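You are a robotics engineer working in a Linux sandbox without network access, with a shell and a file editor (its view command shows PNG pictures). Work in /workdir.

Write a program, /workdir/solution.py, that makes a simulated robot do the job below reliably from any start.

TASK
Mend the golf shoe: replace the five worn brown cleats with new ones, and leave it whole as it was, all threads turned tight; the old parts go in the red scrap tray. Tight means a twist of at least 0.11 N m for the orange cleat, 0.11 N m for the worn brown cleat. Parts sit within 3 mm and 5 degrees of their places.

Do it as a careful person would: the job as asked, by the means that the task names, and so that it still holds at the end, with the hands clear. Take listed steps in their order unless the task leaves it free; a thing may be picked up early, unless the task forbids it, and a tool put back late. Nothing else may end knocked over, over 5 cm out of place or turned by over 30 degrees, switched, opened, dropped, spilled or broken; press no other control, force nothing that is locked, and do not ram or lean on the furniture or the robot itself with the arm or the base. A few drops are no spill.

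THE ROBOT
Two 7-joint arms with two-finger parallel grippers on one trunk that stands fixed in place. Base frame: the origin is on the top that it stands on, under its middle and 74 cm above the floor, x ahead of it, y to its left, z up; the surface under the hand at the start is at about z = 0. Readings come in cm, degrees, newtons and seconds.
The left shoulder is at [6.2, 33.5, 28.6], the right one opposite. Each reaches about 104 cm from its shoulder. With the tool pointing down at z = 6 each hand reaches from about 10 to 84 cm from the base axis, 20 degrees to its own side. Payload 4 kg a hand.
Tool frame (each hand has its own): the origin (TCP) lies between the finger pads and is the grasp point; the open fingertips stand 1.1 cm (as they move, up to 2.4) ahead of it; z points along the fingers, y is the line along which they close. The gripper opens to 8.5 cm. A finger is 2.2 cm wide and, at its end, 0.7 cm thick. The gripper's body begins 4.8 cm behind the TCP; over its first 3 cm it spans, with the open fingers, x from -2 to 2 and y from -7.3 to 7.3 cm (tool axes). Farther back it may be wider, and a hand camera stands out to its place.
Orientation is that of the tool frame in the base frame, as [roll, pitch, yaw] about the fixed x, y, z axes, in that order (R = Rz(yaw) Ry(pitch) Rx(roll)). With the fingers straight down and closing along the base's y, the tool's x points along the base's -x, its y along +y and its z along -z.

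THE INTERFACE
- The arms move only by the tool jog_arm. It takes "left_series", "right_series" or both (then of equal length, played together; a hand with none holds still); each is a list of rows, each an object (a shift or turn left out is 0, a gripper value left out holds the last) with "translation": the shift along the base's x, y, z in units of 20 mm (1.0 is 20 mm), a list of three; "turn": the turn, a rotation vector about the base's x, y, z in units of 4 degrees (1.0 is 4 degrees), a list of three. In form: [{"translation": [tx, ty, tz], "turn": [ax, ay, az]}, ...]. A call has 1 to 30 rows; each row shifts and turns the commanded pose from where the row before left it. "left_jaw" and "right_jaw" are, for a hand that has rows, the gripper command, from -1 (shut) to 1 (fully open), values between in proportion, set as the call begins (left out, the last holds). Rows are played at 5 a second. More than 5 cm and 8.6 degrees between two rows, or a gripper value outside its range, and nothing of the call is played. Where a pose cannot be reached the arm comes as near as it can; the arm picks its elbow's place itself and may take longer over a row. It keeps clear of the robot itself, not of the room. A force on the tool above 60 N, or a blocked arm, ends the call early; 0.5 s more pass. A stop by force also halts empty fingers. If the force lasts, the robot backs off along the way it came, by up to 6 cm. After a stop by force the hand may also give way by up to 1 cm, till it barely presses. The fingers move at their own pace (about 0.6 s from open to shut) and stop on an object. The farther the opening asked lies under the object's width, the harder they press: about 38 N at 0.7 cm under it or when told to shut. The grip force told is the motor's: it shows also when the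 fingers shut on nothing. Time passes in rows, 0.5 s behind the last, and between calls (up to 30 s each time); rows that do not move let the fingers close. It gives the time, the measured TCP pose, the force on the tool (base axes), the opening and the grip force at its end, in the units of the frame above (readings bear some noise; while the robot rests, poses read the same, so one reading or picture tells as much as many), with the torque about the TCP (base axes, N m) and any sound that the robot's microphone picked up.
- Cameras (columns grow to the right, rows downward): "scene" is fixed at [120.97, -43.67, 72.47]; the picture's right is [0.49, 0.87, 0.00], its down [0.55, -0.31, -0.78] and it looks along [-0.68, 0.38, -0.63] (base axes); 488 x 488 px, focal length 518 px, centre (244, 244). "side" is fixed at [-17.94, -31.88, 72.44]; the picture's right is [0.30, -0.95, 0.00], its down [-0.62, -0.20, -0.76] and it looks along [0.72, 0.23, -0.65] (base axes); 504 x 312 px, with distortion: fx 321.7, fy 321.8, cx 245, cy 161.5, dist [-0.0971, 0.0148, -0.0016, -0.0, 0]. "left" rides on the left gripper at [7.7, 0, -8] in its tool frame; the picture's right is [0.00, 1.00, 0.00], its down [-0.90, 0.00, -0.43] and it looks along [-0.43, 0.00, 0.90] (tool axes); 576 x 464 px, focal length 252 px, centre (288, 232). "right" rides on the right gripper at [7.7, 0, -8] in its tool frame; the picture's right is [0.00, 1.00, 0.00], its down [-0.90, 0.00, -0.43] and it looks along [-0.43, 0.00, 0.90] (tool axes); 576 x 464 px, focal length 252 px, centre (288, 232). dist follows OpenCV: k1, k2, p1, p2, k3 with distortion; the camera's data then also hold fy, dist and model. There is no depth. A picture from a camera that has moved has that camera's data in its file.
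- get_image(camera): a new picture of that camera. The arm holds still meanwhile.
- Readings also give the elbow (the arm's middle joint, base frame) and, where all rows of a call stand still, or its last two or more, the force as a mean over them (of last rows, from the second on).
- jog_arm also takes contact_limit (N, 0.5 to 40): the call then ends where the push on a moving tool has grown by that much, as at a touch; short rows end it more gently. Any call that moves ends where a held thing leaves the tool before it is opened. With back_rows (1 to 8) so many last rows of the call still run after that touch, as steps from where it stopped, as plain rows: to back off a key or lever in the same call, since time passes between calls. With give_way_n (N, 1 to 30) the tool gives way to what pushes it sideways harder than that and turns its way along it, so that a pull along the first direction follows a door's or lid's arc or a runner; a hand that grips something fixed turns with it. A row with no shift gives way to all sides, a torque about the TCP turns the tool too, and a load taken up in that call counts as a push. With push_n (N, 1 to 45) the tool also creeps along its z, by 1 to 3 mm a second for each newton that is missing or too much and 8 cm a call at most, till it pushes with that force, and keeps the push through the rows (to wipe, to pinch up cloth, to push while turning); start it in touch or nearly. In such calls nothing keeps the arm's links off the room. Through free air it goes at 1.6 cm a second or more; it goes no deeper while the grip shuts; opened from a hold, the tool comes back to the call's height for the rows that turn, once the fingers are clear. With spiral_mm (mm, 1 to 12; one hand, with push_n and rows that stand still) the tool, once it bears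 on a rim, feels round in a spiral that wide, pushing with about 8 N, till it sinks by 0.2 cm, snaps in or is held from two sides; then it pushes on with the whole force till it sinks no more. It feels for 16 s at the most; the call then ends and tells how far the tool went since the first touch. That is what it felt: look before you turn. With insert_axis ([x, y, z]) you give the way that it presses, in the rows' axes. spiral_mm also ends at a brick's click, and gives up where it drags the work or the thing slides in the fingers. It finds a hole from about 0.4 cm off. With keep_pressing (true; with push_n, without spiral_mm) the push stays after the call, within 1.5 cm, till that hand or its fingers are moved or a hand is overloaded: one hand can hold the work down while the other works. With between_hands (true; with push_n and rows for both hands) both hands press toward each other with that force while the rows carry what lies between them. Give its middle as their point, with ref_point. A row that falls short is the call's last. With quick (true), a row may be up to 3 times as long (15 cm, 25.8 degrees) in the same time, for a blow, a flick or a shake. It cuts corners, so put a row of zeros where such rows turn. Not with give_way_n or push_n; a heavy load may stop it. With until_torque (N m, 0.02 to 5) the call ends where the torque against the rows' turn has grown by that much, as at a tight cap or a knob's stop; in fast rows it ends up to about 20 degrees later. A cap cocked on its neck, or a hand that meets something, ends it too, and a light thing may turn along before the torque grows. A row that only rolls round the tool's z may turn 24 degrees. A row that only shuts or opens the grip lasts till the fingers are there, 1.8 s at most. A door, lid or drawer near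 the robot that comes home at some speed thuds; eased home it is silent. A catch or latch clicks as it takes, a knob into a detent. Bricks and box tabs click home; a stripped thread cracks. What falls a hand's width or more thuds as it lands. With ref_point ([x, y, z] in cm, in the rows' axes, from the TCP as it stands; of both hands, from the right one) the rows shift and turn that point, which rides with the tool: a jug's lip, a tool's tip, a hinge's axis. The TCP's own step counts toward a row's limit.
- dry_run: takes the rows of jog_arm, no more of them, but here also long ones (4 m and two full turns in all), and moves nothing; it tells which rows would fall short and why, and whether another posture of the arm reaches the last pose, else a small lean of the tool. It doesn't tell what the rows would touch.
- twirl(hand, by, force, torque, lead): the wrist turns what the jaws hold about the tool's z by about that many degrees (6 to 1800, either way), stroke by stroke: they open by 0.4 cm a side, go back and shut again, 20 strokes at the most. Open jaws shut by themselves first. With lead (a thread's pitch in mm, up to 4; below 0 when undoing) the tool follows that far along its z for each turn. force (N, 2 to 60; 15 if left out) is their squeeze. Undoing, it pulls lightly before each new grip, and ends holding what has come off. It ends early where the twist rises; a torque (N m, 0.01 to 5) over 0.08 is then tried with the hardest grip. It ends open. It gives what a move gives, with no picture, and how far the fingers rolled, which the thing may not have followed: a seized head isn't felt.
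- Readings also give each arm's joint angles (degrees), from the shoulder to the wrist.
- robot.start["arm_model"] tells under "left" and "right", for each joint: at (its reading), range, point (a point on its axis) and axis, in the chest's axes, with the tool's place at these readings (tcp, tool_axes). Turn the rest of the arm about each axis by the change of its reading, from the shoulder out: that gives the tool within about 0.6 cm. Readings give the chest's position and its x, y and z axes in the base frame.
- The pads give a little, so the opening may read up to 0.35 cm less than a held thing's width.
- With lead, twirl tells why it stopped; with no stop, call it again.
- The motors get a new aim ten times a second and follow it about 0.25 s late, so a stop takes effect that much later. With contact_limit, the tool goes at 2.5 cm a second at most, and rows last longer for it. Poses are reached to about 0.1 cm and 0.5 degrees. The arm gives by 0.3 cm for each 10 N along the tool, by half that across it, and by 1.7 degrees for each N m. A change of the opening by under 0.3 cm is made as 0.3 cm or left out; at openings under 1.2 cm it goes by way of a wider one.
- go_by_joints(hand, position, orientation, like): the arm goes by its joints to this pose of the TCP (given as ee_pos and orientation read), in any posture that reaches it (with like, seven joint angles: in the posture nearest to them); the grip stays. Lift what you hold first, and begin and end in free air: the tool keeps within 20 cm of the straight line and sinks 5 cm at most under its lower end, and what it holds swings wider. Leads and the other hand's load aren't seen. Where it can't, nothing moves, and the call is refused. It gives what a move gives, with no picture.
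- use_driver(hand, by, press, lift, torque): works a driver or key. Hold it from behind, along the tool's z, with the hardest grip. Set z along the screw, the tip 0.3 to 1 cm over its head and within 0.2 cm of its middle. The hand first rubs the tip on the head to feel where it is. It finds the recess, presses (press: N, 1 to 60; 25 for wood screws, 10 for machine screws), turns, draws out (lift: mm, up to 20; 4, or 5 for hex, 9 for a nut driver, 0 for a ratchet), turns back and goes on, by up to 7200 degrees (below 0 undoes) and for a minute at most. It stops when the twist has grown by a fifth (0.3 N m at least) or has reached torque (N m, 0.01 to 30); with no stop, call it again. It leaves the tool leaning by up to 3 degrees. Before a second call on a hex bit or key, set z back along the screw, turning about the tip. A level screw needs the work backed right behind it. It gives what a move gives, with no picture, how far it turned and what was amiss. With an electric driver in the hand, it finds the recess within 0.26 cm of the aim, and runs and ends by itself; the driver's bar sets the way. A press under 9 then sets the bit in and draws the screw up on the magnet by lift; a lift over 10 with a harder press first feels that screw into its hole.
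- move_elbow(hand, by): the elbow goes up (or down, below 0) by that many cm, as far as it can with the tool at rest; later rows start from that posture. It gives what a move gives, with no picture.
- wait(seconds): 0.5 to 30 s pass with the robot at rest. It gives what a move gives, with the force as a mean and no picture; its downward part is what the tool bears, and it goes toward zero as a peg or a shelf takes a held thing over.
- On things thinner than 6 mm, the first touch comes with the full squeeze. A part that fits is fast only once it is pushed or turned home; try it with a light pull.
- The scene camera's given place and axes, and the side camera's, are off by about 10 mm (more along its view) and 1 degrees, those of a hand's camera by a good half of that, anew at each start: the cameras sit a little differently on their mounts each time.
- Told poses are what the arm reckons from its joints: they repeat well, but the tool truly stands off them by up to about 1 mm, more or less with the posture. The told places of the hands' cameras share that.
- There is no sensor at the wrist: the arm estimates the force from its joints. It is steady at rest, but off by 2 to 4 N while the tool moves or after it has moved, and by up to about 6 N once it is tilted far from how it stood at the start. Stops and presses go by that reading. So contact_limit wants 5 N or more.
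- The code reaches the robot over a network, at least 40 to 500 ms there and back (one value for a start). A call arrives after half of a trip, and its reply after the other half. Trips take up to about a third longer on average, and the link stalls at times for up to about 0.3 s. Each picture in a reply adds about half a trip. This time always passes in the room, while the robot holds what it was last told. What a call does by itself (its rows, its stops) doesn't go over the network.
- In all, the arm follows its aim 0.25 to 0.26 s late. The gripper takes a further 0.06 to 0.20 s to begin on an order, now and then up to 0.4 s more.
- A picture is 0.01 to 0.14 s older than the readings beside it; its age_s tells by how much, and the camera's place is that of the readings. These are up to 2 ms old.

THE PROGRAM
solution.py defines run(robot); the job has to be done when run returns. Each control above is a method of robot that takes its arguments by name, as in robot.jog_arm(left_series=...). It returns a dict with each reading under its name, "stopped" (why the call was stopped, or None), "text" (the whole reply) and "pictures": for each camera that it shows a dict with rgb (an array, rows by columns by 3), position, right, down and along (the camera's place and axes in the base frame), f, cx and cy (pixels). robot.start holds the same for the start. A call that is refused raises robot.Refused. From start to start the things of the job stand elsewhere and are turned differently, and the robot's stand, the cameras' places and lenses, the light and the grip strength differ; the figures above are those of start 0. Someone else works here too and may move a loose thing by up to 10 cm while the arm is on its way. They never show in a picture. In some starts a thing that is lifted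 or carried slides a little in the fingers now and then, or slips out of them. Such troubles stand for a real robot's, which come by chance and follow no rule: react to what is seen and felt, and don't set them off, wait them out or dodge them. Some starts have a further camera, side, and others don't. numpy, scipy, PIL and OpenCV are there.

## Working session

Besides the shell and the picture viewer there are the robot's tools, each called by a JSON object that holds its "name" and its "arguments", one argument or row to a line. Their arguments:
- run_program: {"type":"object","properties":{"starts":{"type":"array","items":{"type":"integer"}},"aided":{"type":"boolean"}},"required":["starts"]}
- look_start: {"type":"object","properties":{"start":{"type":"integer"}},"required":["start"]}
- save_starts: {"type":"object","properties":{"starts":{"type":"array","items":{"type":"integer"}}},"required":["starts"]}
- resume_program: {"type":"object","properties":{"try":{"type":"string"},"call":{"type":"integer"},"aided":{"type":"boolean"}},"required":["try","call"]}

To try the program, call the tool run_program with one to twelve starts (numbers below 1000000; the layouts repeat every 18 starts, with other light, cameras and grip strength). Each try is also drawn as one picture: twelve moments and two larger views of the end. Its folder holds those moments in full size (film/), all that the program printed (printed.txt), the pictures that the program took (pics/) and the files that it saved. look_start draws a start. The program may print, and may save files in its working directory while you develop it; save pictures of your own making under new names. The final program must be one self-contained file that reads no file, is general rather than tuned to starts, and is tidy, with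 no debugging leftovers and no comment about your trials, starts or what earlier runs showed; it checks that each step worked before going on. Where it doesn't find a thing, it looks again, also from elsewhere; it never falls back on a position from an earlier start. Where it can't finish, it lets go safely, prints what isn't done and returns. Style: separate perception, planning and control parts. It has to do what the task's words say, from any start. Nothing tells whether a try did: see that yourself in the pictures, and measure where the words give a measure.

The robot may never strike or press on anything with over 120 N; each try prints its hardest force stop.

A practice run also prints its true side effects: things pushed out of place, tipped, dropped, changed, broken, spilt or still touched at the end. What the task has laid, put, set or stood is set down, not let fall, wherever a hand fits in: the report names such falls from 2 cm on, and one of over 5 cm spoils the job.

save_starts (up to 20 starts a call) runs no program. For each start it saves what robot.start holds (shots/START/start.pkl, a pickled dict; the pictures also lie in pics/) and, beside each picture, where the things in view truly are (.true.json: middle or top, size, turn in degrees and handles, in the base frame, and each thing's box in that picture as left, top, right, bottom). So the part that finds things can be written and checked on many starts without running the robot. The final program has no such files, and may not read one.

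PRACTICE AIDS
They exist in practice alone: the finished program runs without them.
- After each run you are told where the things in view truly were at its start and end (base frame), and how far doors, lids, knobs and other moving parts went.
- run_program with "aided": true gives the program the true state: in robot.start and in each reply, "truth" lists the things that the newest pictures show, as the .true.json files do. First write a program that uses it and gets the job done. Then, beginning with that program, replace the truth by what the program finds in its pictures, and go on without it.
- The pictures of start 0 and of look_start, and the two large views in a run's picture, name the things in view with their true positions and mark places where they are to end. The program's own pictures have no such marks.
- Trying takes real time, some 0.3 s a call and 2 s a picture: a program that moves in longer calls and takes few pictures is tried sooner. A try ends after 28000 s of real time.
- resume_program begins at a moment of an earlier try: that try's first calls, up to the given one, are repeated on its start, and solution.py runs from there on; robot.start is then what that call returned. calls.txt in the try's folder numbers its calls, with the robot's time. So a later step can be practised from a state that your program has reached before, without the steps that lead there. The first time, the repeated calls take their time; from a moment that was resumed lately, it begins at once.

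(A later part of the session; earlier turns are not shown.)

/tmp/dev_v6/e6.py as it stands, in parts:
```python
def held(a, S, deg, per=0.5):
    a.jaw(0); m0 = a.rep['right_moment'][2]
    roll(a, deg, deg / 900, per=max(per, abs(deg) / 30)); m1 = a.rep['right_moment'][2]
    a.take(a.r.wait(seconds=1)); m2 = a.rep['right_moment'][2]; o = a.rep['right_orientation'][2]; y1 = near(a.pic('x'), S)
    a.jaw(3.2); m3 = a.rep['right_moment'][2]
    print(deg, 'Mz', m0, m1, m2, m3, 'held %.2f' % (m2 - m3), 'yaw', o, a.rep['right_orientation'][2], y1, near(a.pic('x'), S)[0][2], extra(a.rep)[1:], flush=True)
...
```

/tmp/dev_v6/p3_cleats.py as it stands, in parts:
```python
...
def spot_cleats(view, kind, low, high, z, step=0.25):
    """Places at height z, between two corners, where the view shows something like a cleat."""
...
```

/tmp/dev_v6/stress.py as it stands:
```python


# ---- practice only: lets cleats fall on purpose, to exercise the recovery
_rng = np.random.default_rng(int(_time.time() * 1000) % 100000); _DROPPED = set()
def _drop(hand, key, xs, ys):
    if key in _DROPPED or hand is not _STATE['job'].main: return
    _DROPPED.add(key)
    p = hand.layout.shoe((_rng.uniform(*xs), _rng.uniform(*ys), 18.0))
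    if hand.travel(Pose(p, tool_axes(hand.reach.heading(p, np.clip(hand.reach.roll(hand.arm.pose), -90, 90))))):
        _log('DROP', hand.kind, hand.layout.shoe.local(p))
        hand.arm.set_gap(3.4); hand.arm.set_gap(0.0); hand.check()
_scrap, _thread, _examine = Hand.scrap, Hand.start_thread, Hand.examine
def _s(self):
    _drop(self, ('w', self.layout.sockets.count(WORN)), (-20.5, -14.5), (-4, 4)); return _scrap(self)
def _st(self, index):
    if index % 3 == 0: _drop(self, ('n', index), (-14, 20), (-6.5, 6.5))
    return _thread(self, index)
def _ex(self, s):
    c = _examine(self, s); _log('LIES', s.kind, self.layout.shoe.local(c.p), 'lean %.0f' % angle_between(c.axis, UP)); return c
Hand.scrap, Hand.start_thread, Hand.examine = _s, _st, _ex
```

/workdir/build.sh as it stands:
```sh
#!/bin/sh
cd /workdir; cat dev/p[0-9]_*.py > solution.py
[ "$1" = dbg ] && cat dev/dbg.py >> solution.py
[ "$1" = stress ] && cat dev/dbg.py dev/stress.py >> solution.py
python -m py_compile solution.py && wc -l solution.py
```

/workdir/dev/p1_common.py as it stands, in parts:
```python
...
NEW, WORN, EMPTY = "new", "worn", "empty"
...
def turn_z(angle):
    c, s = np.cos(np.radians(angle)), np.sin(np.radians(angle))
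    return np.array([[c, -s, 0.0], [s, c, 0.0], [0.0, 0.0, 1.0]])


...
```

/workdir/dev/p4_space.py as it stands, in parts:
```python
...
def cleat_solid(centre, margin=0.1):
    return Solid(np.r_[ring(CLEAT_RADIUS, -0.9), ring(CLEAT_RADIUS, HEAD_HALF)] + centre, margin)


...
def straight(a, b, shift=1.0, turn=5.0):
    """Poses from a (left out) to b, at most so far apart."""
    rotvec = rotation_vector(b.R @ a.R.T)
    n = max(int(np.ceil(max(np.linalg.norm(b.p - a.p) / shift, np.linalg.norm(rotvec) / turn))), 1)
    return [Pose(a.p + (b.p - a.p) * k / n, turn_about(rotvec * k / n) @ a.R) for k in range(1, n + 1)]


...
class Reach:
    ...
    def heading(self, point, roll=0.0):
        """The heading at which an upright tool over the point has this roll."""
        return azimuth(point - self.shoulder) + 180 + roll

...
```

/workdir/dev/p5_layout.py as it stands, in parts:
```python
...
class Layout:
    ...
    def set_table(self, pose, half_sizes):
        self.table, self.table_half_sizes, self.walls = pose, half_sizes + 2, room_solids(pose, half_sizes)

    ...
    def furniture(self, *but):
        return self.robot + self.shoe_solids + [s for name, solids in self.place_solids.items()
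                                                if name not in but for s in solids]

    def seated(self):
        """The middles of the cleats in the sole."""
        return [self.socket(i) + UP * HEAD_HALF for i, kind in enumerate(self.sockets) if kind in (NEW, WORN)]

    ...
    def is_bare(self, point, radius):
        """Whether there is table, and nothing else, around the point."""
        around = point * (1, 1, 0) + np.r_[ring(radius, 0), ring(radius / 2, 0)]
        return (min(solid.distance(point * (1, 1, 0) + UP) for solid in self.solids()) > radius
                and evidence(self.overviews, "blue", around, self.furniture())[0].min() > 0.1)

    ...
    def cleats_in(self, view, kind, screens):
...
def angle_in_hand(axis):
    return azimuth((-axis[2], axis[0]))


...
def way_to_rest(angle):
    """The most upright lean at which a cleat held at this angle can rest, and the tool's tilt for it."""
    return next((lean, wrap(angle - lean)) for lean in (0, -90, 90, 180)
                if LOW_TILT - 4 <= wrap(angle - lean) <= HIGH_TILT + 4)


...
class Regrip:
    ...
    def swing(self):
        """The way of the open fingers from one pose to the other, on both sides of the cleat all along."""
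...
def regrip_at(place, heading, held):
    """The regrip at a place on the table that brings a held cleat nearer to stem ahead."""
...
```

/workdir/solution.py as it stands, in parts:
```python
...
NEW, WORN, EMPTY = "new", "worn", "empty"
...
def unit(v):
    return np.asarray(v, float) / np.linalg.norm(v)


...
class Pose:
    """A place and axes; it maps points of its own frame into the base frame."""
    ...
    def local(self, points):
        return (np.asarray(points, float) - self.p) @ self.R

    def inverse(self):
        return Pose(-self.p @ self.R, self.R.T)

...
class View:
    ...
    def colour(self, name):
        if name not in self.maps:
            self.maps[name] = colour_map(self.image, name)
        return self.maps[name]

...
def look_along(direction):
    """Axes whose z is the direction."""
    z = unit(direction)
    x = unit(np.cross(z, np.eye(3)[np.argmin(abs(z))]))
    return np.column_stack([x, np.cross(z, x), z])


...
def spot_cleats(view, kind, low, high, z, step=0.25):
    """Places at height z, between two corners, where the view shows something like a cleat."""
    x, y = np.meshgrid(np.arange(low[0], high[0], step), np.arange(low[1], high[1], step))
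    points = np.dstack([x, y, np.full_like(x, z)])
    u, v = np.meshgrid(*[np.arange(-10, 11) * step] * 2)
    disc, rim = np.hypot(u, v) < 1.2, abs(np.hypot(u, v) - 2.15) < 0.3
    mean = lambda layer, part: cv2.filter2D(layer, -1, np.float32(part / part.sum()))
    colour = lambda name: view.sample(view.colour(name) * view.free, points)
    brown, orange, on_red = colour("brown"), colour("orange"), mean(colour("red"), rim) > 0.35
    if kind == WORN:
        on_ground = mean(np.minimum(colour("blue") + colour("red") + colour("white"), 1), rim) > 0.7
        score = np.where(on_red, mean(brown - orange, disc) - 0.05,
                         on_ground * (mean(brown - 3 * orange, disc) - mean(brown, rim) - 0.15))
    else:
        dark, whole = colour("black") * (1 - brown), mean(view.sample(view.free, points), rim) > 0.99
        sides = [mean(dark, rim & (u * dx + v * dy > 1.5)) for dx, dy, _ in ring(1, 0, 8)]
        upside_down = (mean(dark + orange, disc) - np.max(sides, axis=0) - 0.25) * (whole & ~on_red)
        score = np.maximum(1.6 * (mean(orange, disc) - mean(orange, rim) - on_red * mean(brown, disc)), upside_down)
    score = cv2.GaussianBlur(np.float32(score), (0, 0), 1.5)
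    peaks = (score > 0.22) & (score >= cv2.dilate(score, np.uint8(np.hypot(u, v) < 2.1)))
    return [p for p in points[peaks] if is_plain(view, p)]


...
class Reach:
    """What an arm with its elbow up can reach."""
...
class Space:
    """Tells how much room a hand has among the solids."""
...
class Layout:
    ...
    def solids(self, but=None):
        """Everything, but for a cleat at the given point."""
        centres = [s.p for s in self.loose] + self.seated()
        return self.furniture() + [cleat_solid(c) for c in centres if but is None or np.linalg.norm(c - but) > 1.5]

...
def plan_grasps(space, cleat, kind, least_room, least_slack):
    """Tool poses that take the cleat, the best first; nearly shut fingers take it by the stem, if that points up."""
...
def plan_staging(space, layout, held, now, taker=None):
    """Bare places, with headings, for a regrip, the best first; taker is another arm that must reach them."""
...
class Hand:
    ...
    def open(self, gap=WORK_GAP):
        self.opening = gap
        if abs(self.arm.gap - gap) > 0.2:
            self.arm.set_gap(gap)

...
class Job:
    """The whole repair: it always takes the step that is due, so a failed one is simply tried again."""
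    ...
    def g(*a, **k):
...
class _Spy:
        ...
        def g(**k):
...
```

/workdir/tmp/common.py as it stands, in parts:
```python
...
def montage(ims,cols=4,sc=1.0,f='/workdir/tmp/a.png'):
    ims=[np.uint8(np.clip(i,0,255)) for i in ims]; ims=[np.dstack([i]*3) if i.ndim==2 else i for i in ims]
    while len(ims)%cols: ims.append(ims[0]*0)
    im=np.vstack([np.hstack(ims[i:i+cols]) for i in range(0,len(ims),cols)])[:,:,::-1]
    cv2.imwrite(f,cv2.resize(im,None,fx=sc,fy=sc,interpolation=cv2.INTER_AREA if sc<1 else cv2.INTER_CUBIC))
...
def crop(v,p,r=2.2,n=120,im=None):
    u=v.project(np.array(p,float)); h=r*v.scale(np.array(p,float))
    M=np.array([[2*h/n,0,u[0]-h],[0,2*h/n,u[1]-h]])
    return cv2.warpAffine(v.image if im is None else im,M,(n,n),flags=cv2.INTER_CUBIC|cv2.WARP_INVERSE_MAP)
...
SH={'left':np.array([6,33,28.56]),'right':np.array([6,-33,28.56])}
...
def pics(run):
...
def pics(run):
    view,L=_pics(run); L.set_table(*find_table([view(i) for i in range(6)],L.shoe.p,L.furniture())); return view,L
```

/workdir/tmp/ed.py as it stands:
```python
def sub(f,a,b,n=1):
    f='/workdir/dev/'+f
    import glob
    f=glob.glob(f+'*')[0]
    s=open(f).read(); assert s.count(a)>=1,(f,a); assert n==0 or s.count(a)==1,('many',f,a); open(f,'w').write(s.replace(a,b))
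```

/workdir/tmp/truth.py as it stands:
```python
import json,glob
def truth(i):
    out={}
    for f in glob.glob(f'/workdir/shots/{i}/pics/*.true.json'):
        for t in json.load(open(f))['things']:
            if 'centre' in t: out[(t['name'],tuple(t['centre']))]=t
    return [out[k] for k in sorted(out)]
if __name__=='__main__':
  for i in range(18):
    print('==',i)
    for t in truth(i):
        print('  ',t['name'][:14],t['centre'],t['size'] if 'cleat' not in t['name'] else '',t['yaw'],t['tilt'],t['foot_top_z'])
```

View /workdir/tmp/a.png

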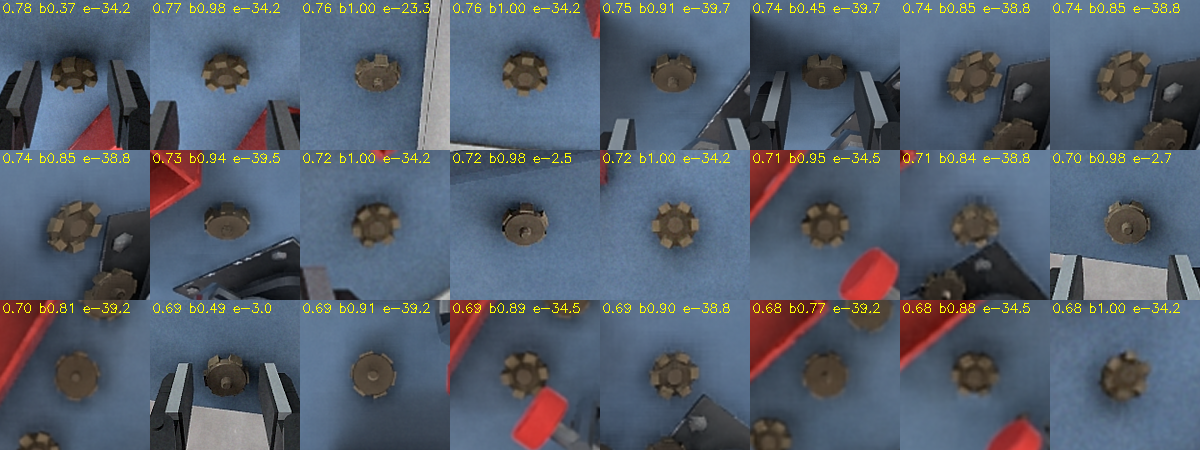

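```bash
cd /workdir; export OMP_NUM_THREADS=1; cat > tmp/e.py <<'E'
exec(open('tmp/ed.py').read())
sub('p5','pose, half_sizes + 2, room_solids','pose, half_sizes + 1, room_solids')
sub('p3','''        on_ground = mean(np.minimum(colour("blue") + colour("red") + colour("white"), 1), rim) > 0.7
        score = np.where(on_red, mean(brown - orange, disc) - 0.05,
                         on_ground * (mean(brown - 3 * orange, disc) - mean(brown, rim) - 0.15))
''','''        score = np.where(on_red, mean(brown - orange, disc), mean(brown - 3 * orange, disc) - mean(brown, rim)) - 0.05
''')
E
python tmp/e.py; cat > tmp/t44.py <<'E'
exec(open('/workdir/tmp/common.py').read())
def best(L,c,kind,order):
    for group,a in itertools.product(Job.GRASP_LEVELS,order):
        for gap,room,slack in group:
            sp=Space(Reach(SH[a]),L.solids(c.p),gap); g=next(plan_grasps(sp,c,kind,room,slack),None)
            if g: return a,gap,room,slack,g.axis,np.array(sp.room(g)),g.local(c.p)
view,L=pics('020_start1012'); L.sockets=[NEW]*7; L.overviews=[view(i) for i in range(12)]
c=Pose(np.array([29.7,-4.9,1.25]),look_along(unit([-1,-0.15,0.03]))); t=time.time(); print(best(L,c,WORN,('right','left')),time.time()-t)
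c=Pose(np.array([53.6,-11.5,0.5]),np.diag([1.,-1,-1])); t=time.time(); print(best(L,c,NEW,('right','left')),time.time()-t)
v=view(263); held=v.tool.inverse()@c; held=Pose(np.array([-0.8,0,2.2]),held.R); RL,RR=Reach(SH['left']),Reach(SH['right'])
sp=Space(RL,L.solids(),2.43,True); print([ (p.round(0),round(h)) for p,h in itertools.islice(plan_staging(sp,L,held,v.tool,RR),3)])
view,L=pics('020_start9'); L.sockets=[NEW]*7
c=Pose(np.array([29.8,-7.96,1.32]),look_along(unit([0.29,-0.96,0.05]))); t=time.time(); print(best(L,c,WORN,('right','left')),time.time()-t)
E
timeout 400 python tmp/t44.py; ./build.sh stress; awk 'length>120' dev/p*.py; python -m pyflakes solution.py 2>&1 | head -5
```

```text
None 6.017394781112671
('right', 3.2, 0.05, 0.3, array([-0.38,  0.32, -0.87]), array([0.17, 0.13]), array([-0.9, -0. ,  2.2])) 3.262894868850708
[(array([63.,  8.,  0.]), 256)]
('right', 2.2, 0.05, -0.8, array([ 0.34, -0.04, -0.94]), array([0.6, 0.3]), array([-0.5 ,  0.19,  2.02])) 2.053619623184204
2084 solution.py
python3.13: No module named pyflakes
```

{"name": "run_program", "arguments": {
  "starts": [1012,2,14,9,10,17],
  "aided": true
}}

```text
start 1012: the program ran to its end; ended at 1089 s after 627 calls; force stops 0; side effects: none; picture: runs/021_start1012/film.png
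truly, at the start (base frame, cm): orange cleat middle [54.8, 5.2, 0.7], turned -171.0 degrees; orange cleat middle [75.8, -11.5, 0.7], turned -3.0 degrees; orange cleat middle [47.0, -6.6, 12.7], turned 0.0 degrees; orange cleat middle [60.7, -17.7, 2.0], turned -124.0 degrees; orange cleat middle [47.4, 5.4, 0.7], turned 143.0 degrees; orange cleat middle [85.7, -2.6, 0.7], turned -153.0 degrees; orange cleat middle [57.4, -3.5, 12.7], turned 0.0 degrees; worn brown cleat middle [33.8, -5.7, 12.7], turned 0.0 degrees; worn brown cleat middle [33.8, -1.3, 12.7], turned 0.0 degrees; worn brown cleat middle [47.0, -0.4, 12.7], turned 0.0 degrees; worn brown cleat middle [52.5, -6.7, 12.7], turned 0.0 degrees; worn brown cleat middle [52.5, -0.3, 12.7], turned 0.0 degrees; red scrap tray top [15.0, -3.5, 0.4], turned 0.0 degrees; leaflet middle [35.0, 22.9, 13.3], turned 7.0 degrees; white cleat holder middle [65.4, -13.7, 0.9], turned 14.0 degrees
truly, at the end (base frame, cm): orange cleat middle [33.8, -5.7, 12.7], turned -78.0 degrees; orange cleat middle [47.0, -0.4, 12.7], turned -28.0 degrees; orange cleat middle [47.0, -6.6, 12.7], turned 0.0 degrees; orange cleat middle [33.8, -1.3, 12.7], turned -31.0 degrees; orange cleat middle [79.0, -3.0, 0.7], turned 88.0 degrees; orange cleat middle [85.7, -2.6, 0.7], turned -153.0 degrees; orange cleat middle [57.4, -3.5, 12.7], turned 0.0 degrees; worn brown cleat middle [16.9, -0.9, 1.1], turned 74.0 degrees; worn brown cleat middle [12.7, -1.5, 1.1], turned -14.0 degrees; worn brown cleat middle [16.9, -5.6, 1.1], turned -13.0 degrees; worn brown cleat middle [63.9, 27.1, 0.7], turned 111.0 degrees; worn brown cleat middle [52.5, -0.3, 12.7], turned 0.0 degrees; red scrap tray top [15.0, -3.5, 0.4], turned 0.0 degrees
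Setback: the cleat has slipped out of the fingers
Setback: the cleat has slipped out of the fingers
Setback: the cleat has slipped out of the fingers
Setback: the cleat has slipped out of the fingers
Setback: the cleat has slipped out of the fingers
Setback: the cleat has slipped out of the fingers
Setback: the cleat has slipped out of the fingers
Setback: no way to a bare place
Setback: no way to a bare place
Setback: no way to a bare place
Setback: no way to a bare place
Setback: no way to a bare place
Setback: no way to a bare place
Setback: no way to a bare place
Setback: no way to a bare place
Setback: no way to a bare place
Setback: no way to a bare place
Setback: no way to a bare place
Setback: no way to a bare place
Setback: no way to a bare place
Setback: no way to a bare place
Setback: no way to a bare place
Setback: no way to a bare place
Setback: no way to a bare place
Setback: no way to a bare place
Setback: no way to a bare place
Setback: no way to a bare place
Setback: no way to a bare place
Setback: no way to a bare place
Setback: no way to a bare place
Setback: no way to a bare place
Setback: no way to a bare place
Setback: no way to a bare place
Setback: no way to a bare place
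Setback: no way to a bare place
Setback: no way to a bare place
Setback: no way to a bare place
Setback: no way to a bare place
Setback: no way to a bare place
Setback: no way to a bare place
Setback: no way to a bare place
Stopping: Unfinished('too many setbacks')
Not done - worn cleats to take out: 1; empty sockets: 1; worn cleats not seen in the tray: 1
calls 627 pics 142 sim 1089s real 1065s cpu 152s

start 2: the program ran to its end; ended at 1598 s after 1022 calls; force stops 0; side effects: none; picture: runs/021_start2/film.png
truly, at the start (base frame, cm): orange cleat middle [45.9, -12.9, 0.7], turned 134.0 degrees; orange cleat middle [81.9, 7.7, 0.7], turned -19.0 degrees; orange cleat middle [52.0, -6.6, 12.7], turned 0.0 degrees; orange cleat middle [72.3, -12.2, 0.7], turned -81.0 degrees; orange cleat middle [46.0, 4.2, 0.7], turned 145.0 degrees; orange cleat middle [67.6, -9.6, 0.7], turned -89.0 degrees; orange cleat middle [62.4, -3.5, 12.7], turned 0.0 degrees; worn brown cleat middle [38.8, -5.7, 12.7], turned 0.0 degrees; worn brown cleat middle [38.8, -1.3, 12.7], turned 0.0 degrees; worn brown cleat middle [52.0, -0.4, 12.7], turned 0.0 degrees; worn brown cleat middle [57.5, -6.7, 12.7], turned 0.0 degrees; worn brown cleat middle [57.5, -0.3, 12.7], turned 0.0 degrees; red scrap tray top [20.0, -3.5, 0.4], turned 0.0 degrees; leaflet middle [41.1, 21.0, 13.3], turned -4.0 degrees; red scrap tray middle [20.0, -3.5, 1.5], turned 0.0 degrees
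truly, at the end (base frame, cm): orange cleat middle [38.8, -1.3, 12.7], turned 50.0 degrees; orange cleat middle [81.9, 7.7, 0.7], turned -19.0 degrees; orange cleat middle [52.0, -6.6, 12.7], turned 0.0 degrees; orange cleat middle [52.0, -0.4, 12.7], turned -154.0 degrees; orange cleat middle [38.8, -5.7, 12.7], turned 59.0 degrees; orange cleat middle [58.7, -3.7, 13.2], turned 103.0 degrees; orange cleat middle [62.4, -3.5, 12.7], turned 0.0 degrees; worn brown cleat middle [24.3, -1.1, 1.6], turned 151.0 degrees; worn brown cleat middle [19.2, -0.6, 1.6], turned -112.0 degrees; worn brown cleat middle [15.9, -1.2, 1.1], turned 3.0 degrees; worn brown cleat middle [57.5, -6.7, 12.7], turned 0.0 degrees; worn brown cleat middle [57.5, -0.3, 12.7], turned 0.0 degrees; red scrap tray top [20.3, -3.6, 0.4], turned 0.0 degrees
leat has moved
Setback: the cleat has slipped out of the fingers
Setback: the cleat has slipped out of the fingers
Setback: the cleat has slipped out of the fingers
Setback: the cleat has slipped out of the fingers
Setback: the fingers did not close on the cleat in the sole
Setback: the fingers did not close on the cleat in the sole
Setback: the fingers did not close on the cleat in the sole
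Setback: the fingers did not close on the cleat in the sole
Setback: the fingers did not close on the cleat in the sole
Setback: the fingers did not close on the cleat in the sole
Setback: the fingers did not close on the cleat in the sole
Setback: the fingers did not close on the cleat in the sole
Setback: the fingers did not close on the cleat in the sole
Setback: the fingers did not close on the cleat in the sole
Setback: the fingers did not close on the cleat in the sole
Setback: the fingers did not close on the cleat in the sole
Setback: the fingers did not close on the cleat in the sole
Setback: the fingers did not close on the cleat in the sole
Setback: the fingers did not close on the cleat in the sole
Setback: the fingers did not close on the cleat in the sole
Setback: the fingers did not close on the cleat in the sole
Setback: the fingers did not close on the cleat in the sole
Setback: the fingers did not close on the cleat in the sole
Setback: the fingers did not close on the cleat in the sole
Setback: the fingers did not close on the cleat in the sole
Setback: the fingers did not close on the cleat in the sole
Setback: the fingers did not close on the cleat in the sole
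Setback: the fingers did not close on the cleat in the sole
Setback: the fingers did not close on the cleat in the sole
Setback: the fingers did not close on the cleat in the sole
Setback: the fingers did not close on the cleat in the sole
Setback: the fingers did not close on the cleat in the sole
Setback: the fingers did not close on the cleat in the sole
Setback: the fingers did not close on the cleat in the sole
Setback: the fingers did not close on the cleat in the sole
Setback: the fingers did not close on the cleat in the sole
Setback: the fingers did not close on the cleat in the sole
Setback: the fingers did not close on the cleat in the sole
Setback: the fingers did not close on the cleat in the sole
Stopping: Unfinished('too many setbacks')
Not done - worn cleats to take out: 1; empty sockets: 1; worn cleats not seen in the tray: 1
calls 1022 pics 200 sim 1598s real 1411s cpu 154s

start 14: the program ran to its end; ended at 713 s after 393 calls; force stops 0; side effects: none; picture: runs/021_start14/film.png
truly, at the start (base frame, cm): orange cleat middle [59.9, -13.9, 0.7], turned 38.0 degrees; orange cleat middle [88.1, 0.2, 0.7], turned -37.0 degrees; orange cleat middle [52.0, -6.6, 12.7], turned 0.0 degrees; orange cleat middle [77.1, 7.4, 0.7], turned 3.0 degrees; orange cleat middle [73.2, -3.9, 0.7], turned -16.0 degrees; orange cleat middle [55.4, 7.6, 0.7], turned -152.0 degrees; orange cleat middle [62.4, -3.5, 12.7], turned 0.0 degrees; worn brown cleat middle [38.8, -5.7, 12.7], turned 0.0 degrees; worn brown cleat middle [38.8, -1.3, 12.7], turned 0.0 degrees; worn brown cleat middle [52.0, -0.4, 12.7], turned 0.0 degrees; worn brown cleat middle [57.5, -6.7, 12.7], turned 0.0 degrees; worn brown cleat middle [57.5, -0.3, 12.7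], turned 0.0 degrees; red scrap tray top [20.0, -3.5, 0.4], turned 0.0 degrees; leaflet middle [55.9, 24.2, 13.3], turned -4.0 degrees; red scrap tray middle [20.0, -3.5, 1.5], turned 0.0 degrees
truly, at the end (base frame, cm): orange cleat middle [38.8, -5.7, 12.7], turned 16.0 degrees; orange cleat middle [88.1, 0.2, 0.7], turned -37.0 degrees; orange cleat middle [52.0, -6.6, 12.7], turned 0.0 degrees; orange cleat middle [77.1, 7.4, 0.7], turned 3.0 degrees; orange cleat middle [73.2, -3.9, 0.7], turned -16.0 degrees; orange cleat middle [63.5, -26.8, 1.2], turned 16.0 degrees; orange cleat middle [62.4, -3.5, 12.7], turned 0.0 degrees; worn brown cleat middle [24.2, -1.2, 1.1], turned 160.0 degrees; worn brown cleat middle [15.6, -0.9, 1.1], turned 70.0 degrees; worn brown cleat middle [52.0, -0.4, 12.7], turned 0.0 degrees; worn brown cleat middle [57.5, -6.7, 12.7], turned 0.0 degrees; worn brown cleat middle [57.5, -0.3, 12.7], turned 0.0 degrees; red scrap tray top [20.0, -3.5, 0.4], turned 0.0 degrees
Setback: the cleat has slipped out of the fingers
Setback: the cleat has slipped out of the fingers
Setback: the cleat has slipped out of the fingers
Setback: the fingers did not close on the cleat
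Setback: no way to a bare place
Setback: no way to a bare place
Setback: no way to a bare place
Setback: no way to a bare place
Setback: no way to a bare place
Setback: no way to a bare place
Setback: no way to a bare place
Setback: no way to a bare place
Setback: no way to a bare place
Setback: no way to a bare place
Setback: no way to a bare place
Setback: no way to a bare place
Setback: no way to a bare place
Setback: no way to a bare place
Setback: no way to a bare place
Setback: no way to a bare place
Setback: no way to a bare place
Setback: no way to a bare place
Setback: no way to a bare place
Setback: no way to a bare place
Setback: no way to a bare place
Setback: no way to a bare place
Setback: no way to a bare place
Setback: no way to a bare place
Setback: no way to a bare place
Setback: no way to a bare place
Setback: no way to a bare place
Setback: no way to a bare place
Setback: no way to a bare place
Setback: no way to a bare place
Setback: no way to a bare place
Setback: no way to a bare place
Setback: no way to a bare place
Setback: no way to a bare place
Setback: no way to a bare place
Setback: no way to a bare place
Setback: no way to a bare place
Stopping: Unfinished('too many setbacks')
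Not done - worn cleats to take out: 3; empty sockets: 1
calls 393 pics 103 sim 713s real 787s cpu 170s

start 9: the program ran to its end; ended at 1681 s after 966 calls; force stops 0; side effects: cleat on the floor; picture: runs/021_start9/film.png
truly, at the start (base frame, cm): orange cleat middle [92.9, -3.0, 0.7], turned -62.0 degrees; orange cleat middle [76.4, 8.8, 0.7], turned -13.0 degrees; orange cleat middle [52.0, -6.6, 12.7], turned 0.0 degrees; orange cleat middle [73.8, -13.9, 0.7], turned -180.0 degrees; orange cleat middle [54.7, -14.5, 0.7], turned -149.0 degrees; orange cleat middle [82.3, 4.8, 0.7], turned -68.0 degrees; orange cleat middle [62.4, -3.5, 12.7], turned 0.0 degrees; worn brown cleat middle [38.8, -5.7, 12.7], turned 0.0 degrees; worn brown cleat middle [38.8, -1.3, 12.7], turned 0.0 degrees; worn brown cleat middle [52.0, -0.4, 12.7], turned 0.0 degrees; worn brown cleat middle [57.5, -6.7, 12.7], turned 0.0 degrees; worn brown cleat middle [57.5, -0.3, 12.7], turned 0.0 degrees; red scrap tray top [20.0, -3.5, 0.4], turned 0.0 degrees; leaflet middle [52.0, 27.5, 13.3], turned 6.0 degrees; red scrap tray middle [20.0, -3.5, 1.5], turned 0.0 degrees
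truly, at the end (base frame, cm): 
Setback: the cleat has slipped out of the fingers
Setback: the cleat has slipped out of the fingers
Setback: the cleat has slipped out of the fingers
Setback: the cleat has slipped out of the fingers
Setback: the cleat has slipped out of the fingers
Setback: the cleat has slipped out of the fingers
Setback: the cleat has moved
Setback: the cleat has slipped out of the fingers
Setback: the cleat has slipped out of the fingers
Setback: the cleat has slipped out of the fingers
Setback: the cleat has slipped out of the fingers
Setback: the cleat has slipped out of the fingers
Stopping: Unfinished('no further new cleat was found')
Not done - empty sockets: 1
calls 966 pics 193 sim 1681s real 1585s cpu 220s

start 10: the program ran to its end; ended at 1069 s after 616 calls; force stops 0; side effects: cleat worn was dropped, not set down; picture: runs/021_start10/film.png
truly, at the start (base frame, cm): orange cleat middle [40.1, -42.5, 0.7], turned 134.0 degrees; orange cleat middle [26.5, -41.8, 0.7], turned 97.0 degrees; orange cleat middle [28.4, -27.0, 12.7], turned -90.0 degrees; orange cleat middle [21.0, -48.7, 0.7], turned 22.0 degrees; orange cleat middle [25.7, -18.0, 0.7], turned 108.0 degrees; orange cleat middle [19.7, -58.1, 0.7], turned 41.0 degrees; orange cleat middle [31.5, -37.4, 12.7], turned -90.0 degrees; worn brown cleat middle [29.3, -13.8, 12.7], turned -90.0 degrees; worn brown cleat middle [33.7, -13.8, 12.7], turned -90.0 degrees; worn brown cleat middle [34.6, -27.0, 12.7], turned -90.0 degrees; worn brown cleat middle [28.3, -32.5, 12.7], turned -90.0 degrees; worn brown cleat middle [34.7, -32.5, 12.7], turned -90.0 degrees; red scrap tray top [31.5, 5.0, 0.4], turned -90.0 degrees; leaflet middle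 [58.0, -23.9, 13.3], turned -101.0 degrees; white cleat holder middle [31.5, -53.0, 0.9], turned -90.0 degrees; red scrap tray middle [31.5, 5.0, 1.5], turned -90.0 degrees
truly, at the end (base frame, cm): orange cleat middle [40.1, -42.5, 0.7], turned 134.0 degrees; orange cleat middle [26.6, -42.1, 0.7], turned 95.0 degrees; orange cleat middle [28.4, -27.0, 12.7], turned -90.0 degrees; orange cleat middle [21.0, -48.7, 0.7], turned 22.0 degrees; orange cleat middle [29.3, -13.8, 12.7], turned 147.0 degrees; orange cleat middle [19.7, -58.1, 0.7], turned 41.0 degrees; orange cleat middle [31.5, -37.4, 12.7], turned -90.0 degrees; worn brown cleat middle [31.6, 1.1, 1.1], turned -153.0 degrees; worn brown cleat middle [31.5, -8.2, 0.7], turned -83.0 degrees; worn brown cleat middle [34.6, -27.0, 12.7], turned -90.0 degrees; worn brown cleat middle [28.3, -32.5, 12.7], turned -90.0 degrees; worn brown cleat middle [34.7, -32.5, 12.7], turned -90.0 degrees; red scrap tray top [31.5, 5.0, 0.4], turned -90.0 degrees; white cleat holder middle [31.5, -53.0, 0.9], turned -90.0 degrees
pped out of the fingers
Setback: the cleat has slipped out of the fingers
Setback: the cleat could not be made out where it was seen
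Setback: the cleat could not be made out where it was seen
Setback: the cleat could not be made out where it was seen
Setback: the cleat could not be made out where it was seen
Setback: the cleat could not be made out where it was seen
Setback: the cleat could not be made out where it was seen
Setback: the cleat could not be made out where it was seen
Setback: the cleat could not be made out where it was seen
Setback: the cleat could not be made out where it was seen
Setback: the cleat could not be made out where it was seen
Setback: the cleat could not be made out where it was seen
Setback: the cleat could not be made out where it was seen
Setback: the cleat could not be made out where it was seen
Setback: the cleat could not be made out where it was seen
Setback: the cleat could not be made out where it was seen
Setback: the cleat could not be made out where it was seen
Setback: the cleat could not be made out where it was seen
Setback: the cleat could not be made out where it was seen
Setback: the cleat could not be made out where it was seen
Setback: the cleat could not be made out where it was seen
Setback: the cleat could not be made out where it was seen
Setback: the cleat could not be made out where it was seen
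Setback: the cleat could not be made out where it was seen
Setback: the cleat could not be made out where it was seen
Setback: the cleat could not be made out where it was seen
Setback: the cleat could not be made out where it was seen
Setback: the cleat could not be made out where it was seen
Setback: the cleat could not be made out where it was seen
Setback: the cleat could not be made out where it was seen
Setback: the cleat could not be made out where it was seen
Setback: the cleat could not be made out where it was seen
Setback: the cleat could not be made out where it was seen
Setback: the cleat could not be made out where it was seen
Setback: the cleat could not be made out where it was seen
Setback: the cleat could not be made out where it was seen
Setback: the cleat could not be made out where it was seen
Setback: the cleat could not be made out where it was seen
Setback: the cleat could not be made out where it was seen
Stopping: Unfinished('too many setbacks')
Not done - worn cleats to take out: 3; empty sockets: 1; worn cleats not seen in the tray: 1
calls 616 pics 178 sim 1069s real 1017s cpu 177s

start 17: the program ran to its end; ended at 1352 s after 685 calls; force stops 0; side effects: cleat worn on the floor; cleat worn was dropped, not set down; picture: runs/021_start17/film.png
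truly, at the start (base frame, cm): orange cleat middle [33.4, -1.6, 0.7], turned -51.0 degrees; orange cleat middle [7.8, 4.6, 0.7], turned -109.0 degrees; orange cleat middle [48.0, 6.6, 12.7], turned 180.0 degrees; orange cleat middle [44.8, 13.1, 0.7], turned 160.0 degrees; orange cleat middle [12.8, -3.5, 0.7], turned 99.0 degrees; orange cleat middle [43.3, -3.7, 0.7], turned -88.0 degrees; orange cleat middle [37.6, 3.5, 12.7], turned 180.0 degrees; worn brown cleat middle [61.2, 5.7, 12.7], turned 180.0 degrees; worn brown cleat middle [61.2, 1.3, 12.7], turned 180.0 degrees; worn brown cleat middle [48.0, 0.4, 12.7], turned 180.0 degrees; worn brown cleat middle [42.5, 6.7, 12.7], turned 180.0 degrees; worn brown cleat middle [42.5, 0.3, 12.7], turned 180.0 degrees; red scrap tray top [80.0, 3.5, 0.4], turned -180.0 degrees; leaflet middle [50.0, -28.2, 13.3], turned 174.0 degrees; white cleat holder middle [22.0, 3.5, 0.9], turned -180.0 degrees
truly, at the end (base frame, cm): orange cleat middle [36.4, -4.5, 1.2], turned 74.0 degrees; orange cleat middle [7.8, 4.6, 0.7], turned -109.0 degrees; orange cleat middle [48.0, 6.6, 12.7], turned 180.0 degrees; orange cleat middle [61.2, 5.7, 12.7], turned -148.0 degrees; orange cleat middle [71.6, 25.9, 1.2], turned -15.0 degrees; orange cleat middle [61.2, 1.3, 12.7], turned 150.0 degrees; orange cleat middle [37.6, 3.5, 12.7], turned 180.0 degrees; worn brown cleat middle [54.3, 160.3, -72.8], turned -86.0 degrees; worn brown cleat middle [76.6, 5.7, 1.1], turned 39.0 degrees; worn brown cleat middle [82.2, 5.8, 1.1], turned 149.0 degrees; worn brown cleat middle [42.5, 6.7, 12.7], turned 180.0 degrees; worn brown cleat middle [42.5, 0.3, 12.7], turned 180.0 degrees; red scrap tray top [80.1, 3.5, 0.4], turned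 180.0 degrees
Setback: the cleat has slipped out of the fingers
Setback: the cleat has slipped out of the fingers
Setback: the cleat has slipped out of the fingers
Setback: the cleat has slipped out of the fingers
Setback: the fingers did not close on the cleat
Setback: no way to a bare place
Setback: no way to a bare place
Setback: no way to a bare place
Setback: no way to a bare place
Setback: no way to a bare place
Setback: no way to a bare place
Setback: no way to a bare place
Setback: no way to a bare place
Setback: no way to a bare place
Setback: no way to a bare place
Setback: no way to a bare place
Setback: no way to a bare place
Setback: no way to a bare place
Setback: no way to a bare place
Setback: no way to a bare place
Setback: no way to a bare place
Setback: no way to a bare place
Setback: no way to a bare place
Setback: no way to a bare place
Setback: no way to a bare place
Setback: no way to a bare place
Setback: no way to a bare place
Setback: no way to a bare place
Setback: no way to a bare place
Setback: no way to a bare place
Setback: no way to a bare place
Setback: no way to a bare place
Setback: no way to a bare place
Setback: no way to a bare place
Setback: no way to a bare place
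Setback: no way to a bare place
Setback: no way to a bare place
Setback: no way to a bare place
Setback: no way to a bare place
Setback: no way to a bare place
Setback: no way to a bare place
Stopping: Unfinished('too many setbacks')
Not done - worn cleats to take out: 2; empty sockets: 1; worn cleats not seen in the tray: 1
calls 685 pics 171 sim 1352s real 1282s cpu 186s
```

```bash
cd /workdir; export OMP_NUM_THREADS=1
for s in 1012 14 17; do echo == $s; n=$(grep -n "no way to a bare" runs/021_start$s/debug.txt | head -1 | cut -d: -f1); head -$n runs/021_start$s/debug.txt | grep -E "LIES|> pick|> take|grip|> regrip|> put_aside|pic |travel|dry|! " | tail -9 | sed 's/  */ /g; s/\[(.*//' | cut -c1-140; done; echo == 2; n=$(grep -n "did not close on the cleat in" runs/021_start2/debug.txt | head -1 | cut -d: -f1); head -$((n+32)) runs/021_start2/debug.txt | grep -E "DROP|LIES|> pick|grip|> unscrew|> fetch|> start_thread|< start_thread|! [a-e,g-z]|> scrap|> tighten|feel" | tail -32 | sed 's/  */ /g; s/\[(.*//' | cut -c1-120
```

```text
== 1012
 569 1013s pic 103 [ 31.13 -11.36 14.6 ] gap 3.55 
 569 1013s LIES worn [-14.72 -3.71 0.9 ] lean 0
 569 1013s > pick <[30.19 -7.11 0.95] ax[-0. 0. 1.] y141> worn 3.20
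 573 1019s pic 104 [29.01 -9.05 7.06] gap 3.16 
 575 1024s > take <[30.27 -7.06 0.95] ax[-0. 0. 1.] y141> worn <[29.95 -7.61 2.85] ax[ 0.17 0.3 -0.94] y-120>
 576 1024s pic 105 [29.93 -7.65 3.1 ] gap 3.16 
 578 1027s < grip 0.00 -> True [0.0]
 580 1031s > put_aside 
 580 1031s ! set_down Trouble('no way to a bare place')
== 14
 330 565s pic 61 [56.3 6.92 16.34] gap 3.55 []
 334 580s pic 62 [ 56.89 -12.8 15.3 ] gap 3.55 []
 334 580s LIES new [12.09 0.34 0.45] lean 180
 334 580s > pick <[61.99 -3.13 0.49] ax[-0. -0. -1.] y-105> new 3.60
 338 594s pic 63 [63.87 -8.32 4.32] gap 3.55 []
 340 599s > take <[62.07 -3.12 0.49] ax[-0. -0. -1.] y-105> new <[62.6 -4.57 2.29] ax[-0.3 0.84 -0.45] y110>
 342 602s < grip 0.00 -> True [0.0]
 344 605s > regrip 
 344 605s ! set_down Trouble('no way to a bare place')
== 17
 620 1207s pic 130 [28.5 -7.72 2.82] gap 3.59 []
 622 1211s < grip 0.00 -> True [0.0]
 624 1215s > regrip 
 628 1226s pic 131 [74.45 18.44 4.09] gap 2.44 
 633 1240s > take <[74.47 18.45 0.47] ax[-0. -0. -1.] y-7> new <[73.99 19.92 2.27] ax[ 0.28 -0.85 -0.45] y-72>
 634 1240s pic 132 [74.04 19.97 2.55] gap 3.59 
 636 1244s < grip 0.00 -> True [0.0]
 638 1247s > regrip 
 638 1247s ! set_down Trouble('no way to a bare place')
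== 2
 455 829s feel [ 66.61 -20.06 2.95] short 0.22 F [ 0. -0.7 -1.1]
 456 831s < grip 0.00 -> True [0.0]
 460 839s DROP new [ 6.45 2.62 18. ]
 470 854s > fetch new
 476 864s LIES new [22.32 -8.64 0.9 ] lean 0
 476 864s > pick <[ 72.39 -12.16 0.95] ax[-0. -0. 1.] y98> new 3.60
 481 874s feel [ 72.38 -12.21 3.25] short 0.13 F [-0.6 0.1 -0.8]
 483 876s feel [ 72.4 -12.26 2.95] short 0.13 F [0.8 0.2 0. ]
 484 877s < grip 0.00 -> True [0.0]
 486 882s > start_thread 3
 491 897s feel [52.15 -0.49 14.68] short 0.68 F [-0.8 0.6 0.2]
 499 909s < start_thread -> True [0.4]
 499 909s > tighten 3 1
 503 920s feel [52.1 -0.37 15.27] short 0.06 F [ 0.7 -0.9 -1.1]
 504 922s < grip 2.00 -> True [0.0]
 509 935s feel [52.1 -0.37 15.13] short 0.22 F [ 1.7 -1.7 -0.9]
 510 937s < grip 2.00 -> True [0.0]
 519 949s feel [52.1 -0.37 15.13] short 0.16 F [-0.2 -1. -1.5]
 520 951s < grip 0.00 -> True [0.0]
 524 956s > unscrew 4
 529 966s feel [57.59 -6.68 15.1 ] short 0.66 F [-2.1 -1.3 0.4]
 529 966s ! unscrew Trouble('the fingers did not close on the cleat in the sole')
 531 969s > fetch worn
 538 977s LIES worn [ 7.66 -3.3 13.4 ] lean 0
 538 977s > unscrew 4
 544 986s feel [57.59 -6.68 15.1 ] short 0.64 F [-0.6 -1.1 -0.1]
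 544 986s ! unscrew Trouble('the fingers did not close on the cleat in the sole')
 546 988s > fetch worn
 553 996s LIES worn [ 7.66 -3.3 13.4 ] lean 0
 553 996s > unscrew 4
 558 1003s feel [57.59 -6.68 15.1 ] short 0.62 F [ 0.6 -0.5 -0.3]
 558 1003s ! unscrew Trouble('the fingers did not close on the cleat in the sole')
```

```bash
cd /workdir; export OMP_NUM_THREADS=1; cat > tmp/t45.py <<'E'
exec(open('/workdir/tmp/common.py').read())
view,L=pics('021_start14'); L.overviews=[view(i) for i in range(12)]; L.sockets=[NEW]*7
v=view(63); held=v.tool.inverse()@Pose(np.array([62.07,-3.12,0.49]),np.diag([1.,-1,-1])); held=Pose(np.array([-0.8,0,2.2]),held.R); print(v.side,held.axis,way_to_rest(angle_in_hand(held.axis)))
R=Reach(SH[v.side]); sp=Space(R,L.solids(),2.43,True); n=0
print([round(s.radius) for s in sp.bulky], L.table.p, L.table_half_sizes)
for radius, bearing in itertools.product(range(34, 82, 4), range(-96, 97, 6)):
    place = R.shoulder * (1, 1, 0) + turn_z(bearing) @ (radius, 0, L.shoe.p[2])
    if np.linalg.norm(place - L.shoe.p) > 50 or not L.is_bare(place, 5.5): continue
    best=max((min(R.slack(p) for p in [pl.release]+straight(pl.release,pl.grasp,10,30)),roll) for roll in range(-100,101,20) for pl in [regrip_at(place,R.heading(place,roll),held)])
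    pl=regrip_at(place,R.heading(place,best[1]),held); n+=1
    if n%3==0: print(place.round(),np.round(best,1),round(min(sp.room(p)[1] for p in pl.swing()[::2]+[pl.grasp]),1),end=' | ')
E
timeout 300 python tmp/t45.py | cut -c1-1800
```

```text
right [-0.89  0.    0.45] (-90, -26.7309118337119)
[269, 269, 265, 265, 45, 18, 16, 28] [49.9   0.56  0.  ] [41. 65.]
[ 39. -26.   0.] [-2.6 40. ] -6.3 | [ 35. -16.   0.] [ -2.6 -40. ] -2.4 | [ 43. -25.   0.] [ -2.2 100. ] -4.4 | [ 48. -33.   0.] [  -1.6 -100. ] -2.8 | [ 46. -20.   0.] [ -1.6 100. ] -2.8 | [6. 9. 0.] [ -1.6 100. ] -7.6 | [ 51. -23.   0.] [ -1. 100.] -2.8 | [25.  9.  0.] [  -1. -100.] -5.9 | [11. 13.  0.] [ -1. 100.] -7.1 | [ 56. -28.   0.] [ -0.3 100. ] -8.1 | [35.  7.  0.] [  -0.3 -100. ] -3.9 | [21. 15.  0.] [  -0.3 -100. ] -8.1 | [ 6. 17.  0.] [ -0.3 100. ] -8.0 | [ 59. -22.   0.] [  0.5 100. ] -2.8 | [12. 21.  0.] [  0.5 100. ] -8.6 | [ 63. -21.   0.] [  1.6 100. ] -3.0 | [ 68. -33.   0.] [ 1.2 80. ] -14.0 | [25. 26.  0.] [ 1.2 80. ] -5.7 | [ 72. -26.   0.] [ 2.2 80. ] -7.5 | [ 76. -33.   0.] [-1.8 80. ] -14.0 | [ 80. -33.   0.] [-5.7 80. ] -14.0 | [ 84. -33.   0.] [-9.6 80. ] -14.0 | 
```

```bash
cd /workdir; export OMP_NUM_THREADS=1; grep -E "> examine|find_cleat|DROP" runs/021_start10/debug.txt | sed -n 12,34p | sed 's/  */ /g' | cut -c1-125; awk '$1>=460 && $1<=476 || $1>=529 && $1<=539' runs/021_start2/debug.txt | grep "pic " | sed 's/  */ /g; s/\[(.*//' | tr '\n' ';'
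cat > tmp/t46.py <<'E'
exec(open('/workdir/tmp/common.py').read())
import re
view,L=pics('021_start2'); ims=[]; c=np.array([58.7,-3.7,13.1]); L.sockets=[NEW,NEW,NEW,EMPTY,WORN,WORN,NEW]
idx=[i for i,P in enumerate(view.P) if 462<=P[7]<=471 or 529<=P[7]<=539][:7]
for i in idx:
    v=view(i); ims.append(crop(v,c,6,190)); print(i,[p for p in spot_cleats(v,NEW,c-2,c+2.1,13.1)],[p.round(1) for p in spot_cleats(v,NEW,c-12,c+12,13.1)],L.cleats_in(v,NEW,L.furniture('holder','tray')+[cleat_solid(q,0.4) for q in L.seated()])[-1:])
ims+=[ims[0]*0]*(7-len(ims))
view,L=pics('021_start10'); c=np.array([31.5,-8.2,0.7])
ims+=[crop(view(i),c,5,190) for i in range(view.n-12,view.n-5)]
montage(ims,7,1)
E
timeout 300 python tmp/t46.py | cut -c1-300
```

```text
 211 368s < find_cleat [ 27.83 -37.57 0.9 ] new -> (<[ 27.67 -38.04 1.19] ax[ 0.75 -0.66 0.01] y-132> 0.94) [0.6]
 233 413s > examine S(new [57.87 13.99 2.25] f1)
 239 419s < find_cleat [57.83 14.68 0.9 ] new -> (<[57.85 14.11 1.27] ax[0.32 0.94 0.11] y146> 0.89) [0.7]
 323 578s DROP worn [-15.86 3.05 18. ]
 333 588s > examine S(worn [77.58 0.93 0.9 ] f1)
 341 610s < find_cleat [77.58 0.93 0.9 ] worn -> (<[79.8 0.39 -2.04] ax[ 0.58 -0.6 0.54] y104> 0.00) [0.5]
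 345 631s > examine S(worn [ 79.08 -17.07 0.9 ] f1)
 352 646s < find_cleat [ 80.58 -15.57 0.9 ] worn -> (<[ 80.06 -15.44 4.27] ax[-1. -0. 0.03] y-92> 0.54) [0.9]
 353 646s > examine S(worn [ 78.08 -21.07 0.9 ] f1)
 361 667s < find_cleat [ 78.08 -21.07 0.9 ] worn -> (<[ 79.41 -20.82 4.16] ax[-1. -0. 0.02] y-91> 0.51) [1.0]
 362 667s > examine S(worn [ 78.33 -27.32 0.9 ] f1)
 368 678s < find_cleat [ 78.33 -27.32 0.9 ] worn -> (<[ 80.38 -26.87 0.88] ax[ 0.07 -0.66 -0.75] y-158> 0.55) [0.9]
 369 678s > examine S(worn [ 78.33 -26.82 0.9 ] f1)
 375 689s < find_cleat [ 78.33 -26.82 0.9 ] worn -> (<[ 80.16 -26.54 1.04] ax[-0.17 -0.94 -0.31] y-170> 0.44) [0.9]
 376 689s > examine S(worn [ 78.33 -26.32 0.9 ] f1)
 382 700s < find_cleat [ 78.33 -26.32 0.9 ] worn -> (<[ 80.24 -25.87 0.86] ax[ 0.09 -0.66 -0.75] y-155> 0.53) [0.8]
 383 700s > examine S(worn [ 78.33 -25.82 0.9 ] f1)
 389 710s < find_cleat [ 78.33 -25.82 0.9 ] worn -> (<[ 80.22 -25.44 0.59] ax[ 0.09 -0.64 -0.76] y-154> 0.54) [0.7]
 390 710s > examine S(worn [ 78.33 -25.57 0.9 ] f1)
 396 720s < find_cleat [ 78.33 -25.57 0.9 ] worn -> (<[ 80.32 -25.07 0.38] ax[ 0.08 -0.64 -0.76] y-157> 0.55) [0.7]
 397 720s > examine S(worn [ 78.33 -25.32 0.9 ] f1)
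 403 731s < find_cleat [ 78.33 -25.32 0.9 ] worn -> (<[ 80.35 -24.95 0.7 ] ax[ 0.07 -0.63 -0.77] y-160> 0.55) [0.7]
 404 731s > examine S(worn [ 78.33 -25.07 0.9 ] f1)
 464 844s pic 84 [56.58 -0.83 18.01] gap 3.6 ; 467 849s pic 85 [ 65.44 -16.05 19.75] gap 3.6 ; 470 854s pic 86 [45.12 -3.41 30.66] gap 3.6 ; 473 858s pic 87 [ 67.26 -12.21 9.87] gap 3.6 ; 476 864s pic 88 [ 72.1 -13.16 10.33] gap 3.6 ; 531 969s pic 96 [57.64 -6.57 20.19] gap 3.2 ; 535 974s pic 97 [52.97 -4.95 22.24] gap 3.6 ; 538 977s pic 98 [58.21 -7.37 22.5 ] gap 3.6 ;84 [] [array([68.7, -5.7, 13.1]), array([62.4, -3.4, 13.1]), array([56. , -0.9, 13.1])] [array([ 72.35, -12.21,   0.9 ])]
85 [] [] [array([81.85,  7.54,  0.9 ])]
86 [array([56.7, -1.7, 13.1])] [array([65.7, -9.4, 13.1]), array([52.2, -6.4, 13.1]), array([62.4, -3.4, 13.1]), array([57. , -0.7, 13.1])] [array([ 72.35, -12.21,   0.9 ])]
96 [] [array([62.4, -3.7, 13.1]), array([52.2, -0.4, 13.1])] [array([52.35, -0.46, 13.1 ])]
97 [array([58.7, -3.7, 13.1])] [array([52.2, -6.4, 13.1]), array([58.7, -3.7, 13.1]), array([62.4, -3.4, 13.1])] [array([58.6 , -3.71, 13.1 ])]
98 [array([58.7, -3.7, 13.1])] [array([52.2, -6.7, 13.1]), array([58.7, -3.7, 13.1]), array([62.7, -3.7, 13.1]), array([52.2, -0.4, 13.1])] [array([52.35, -0.46, 13.1 ])]
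```

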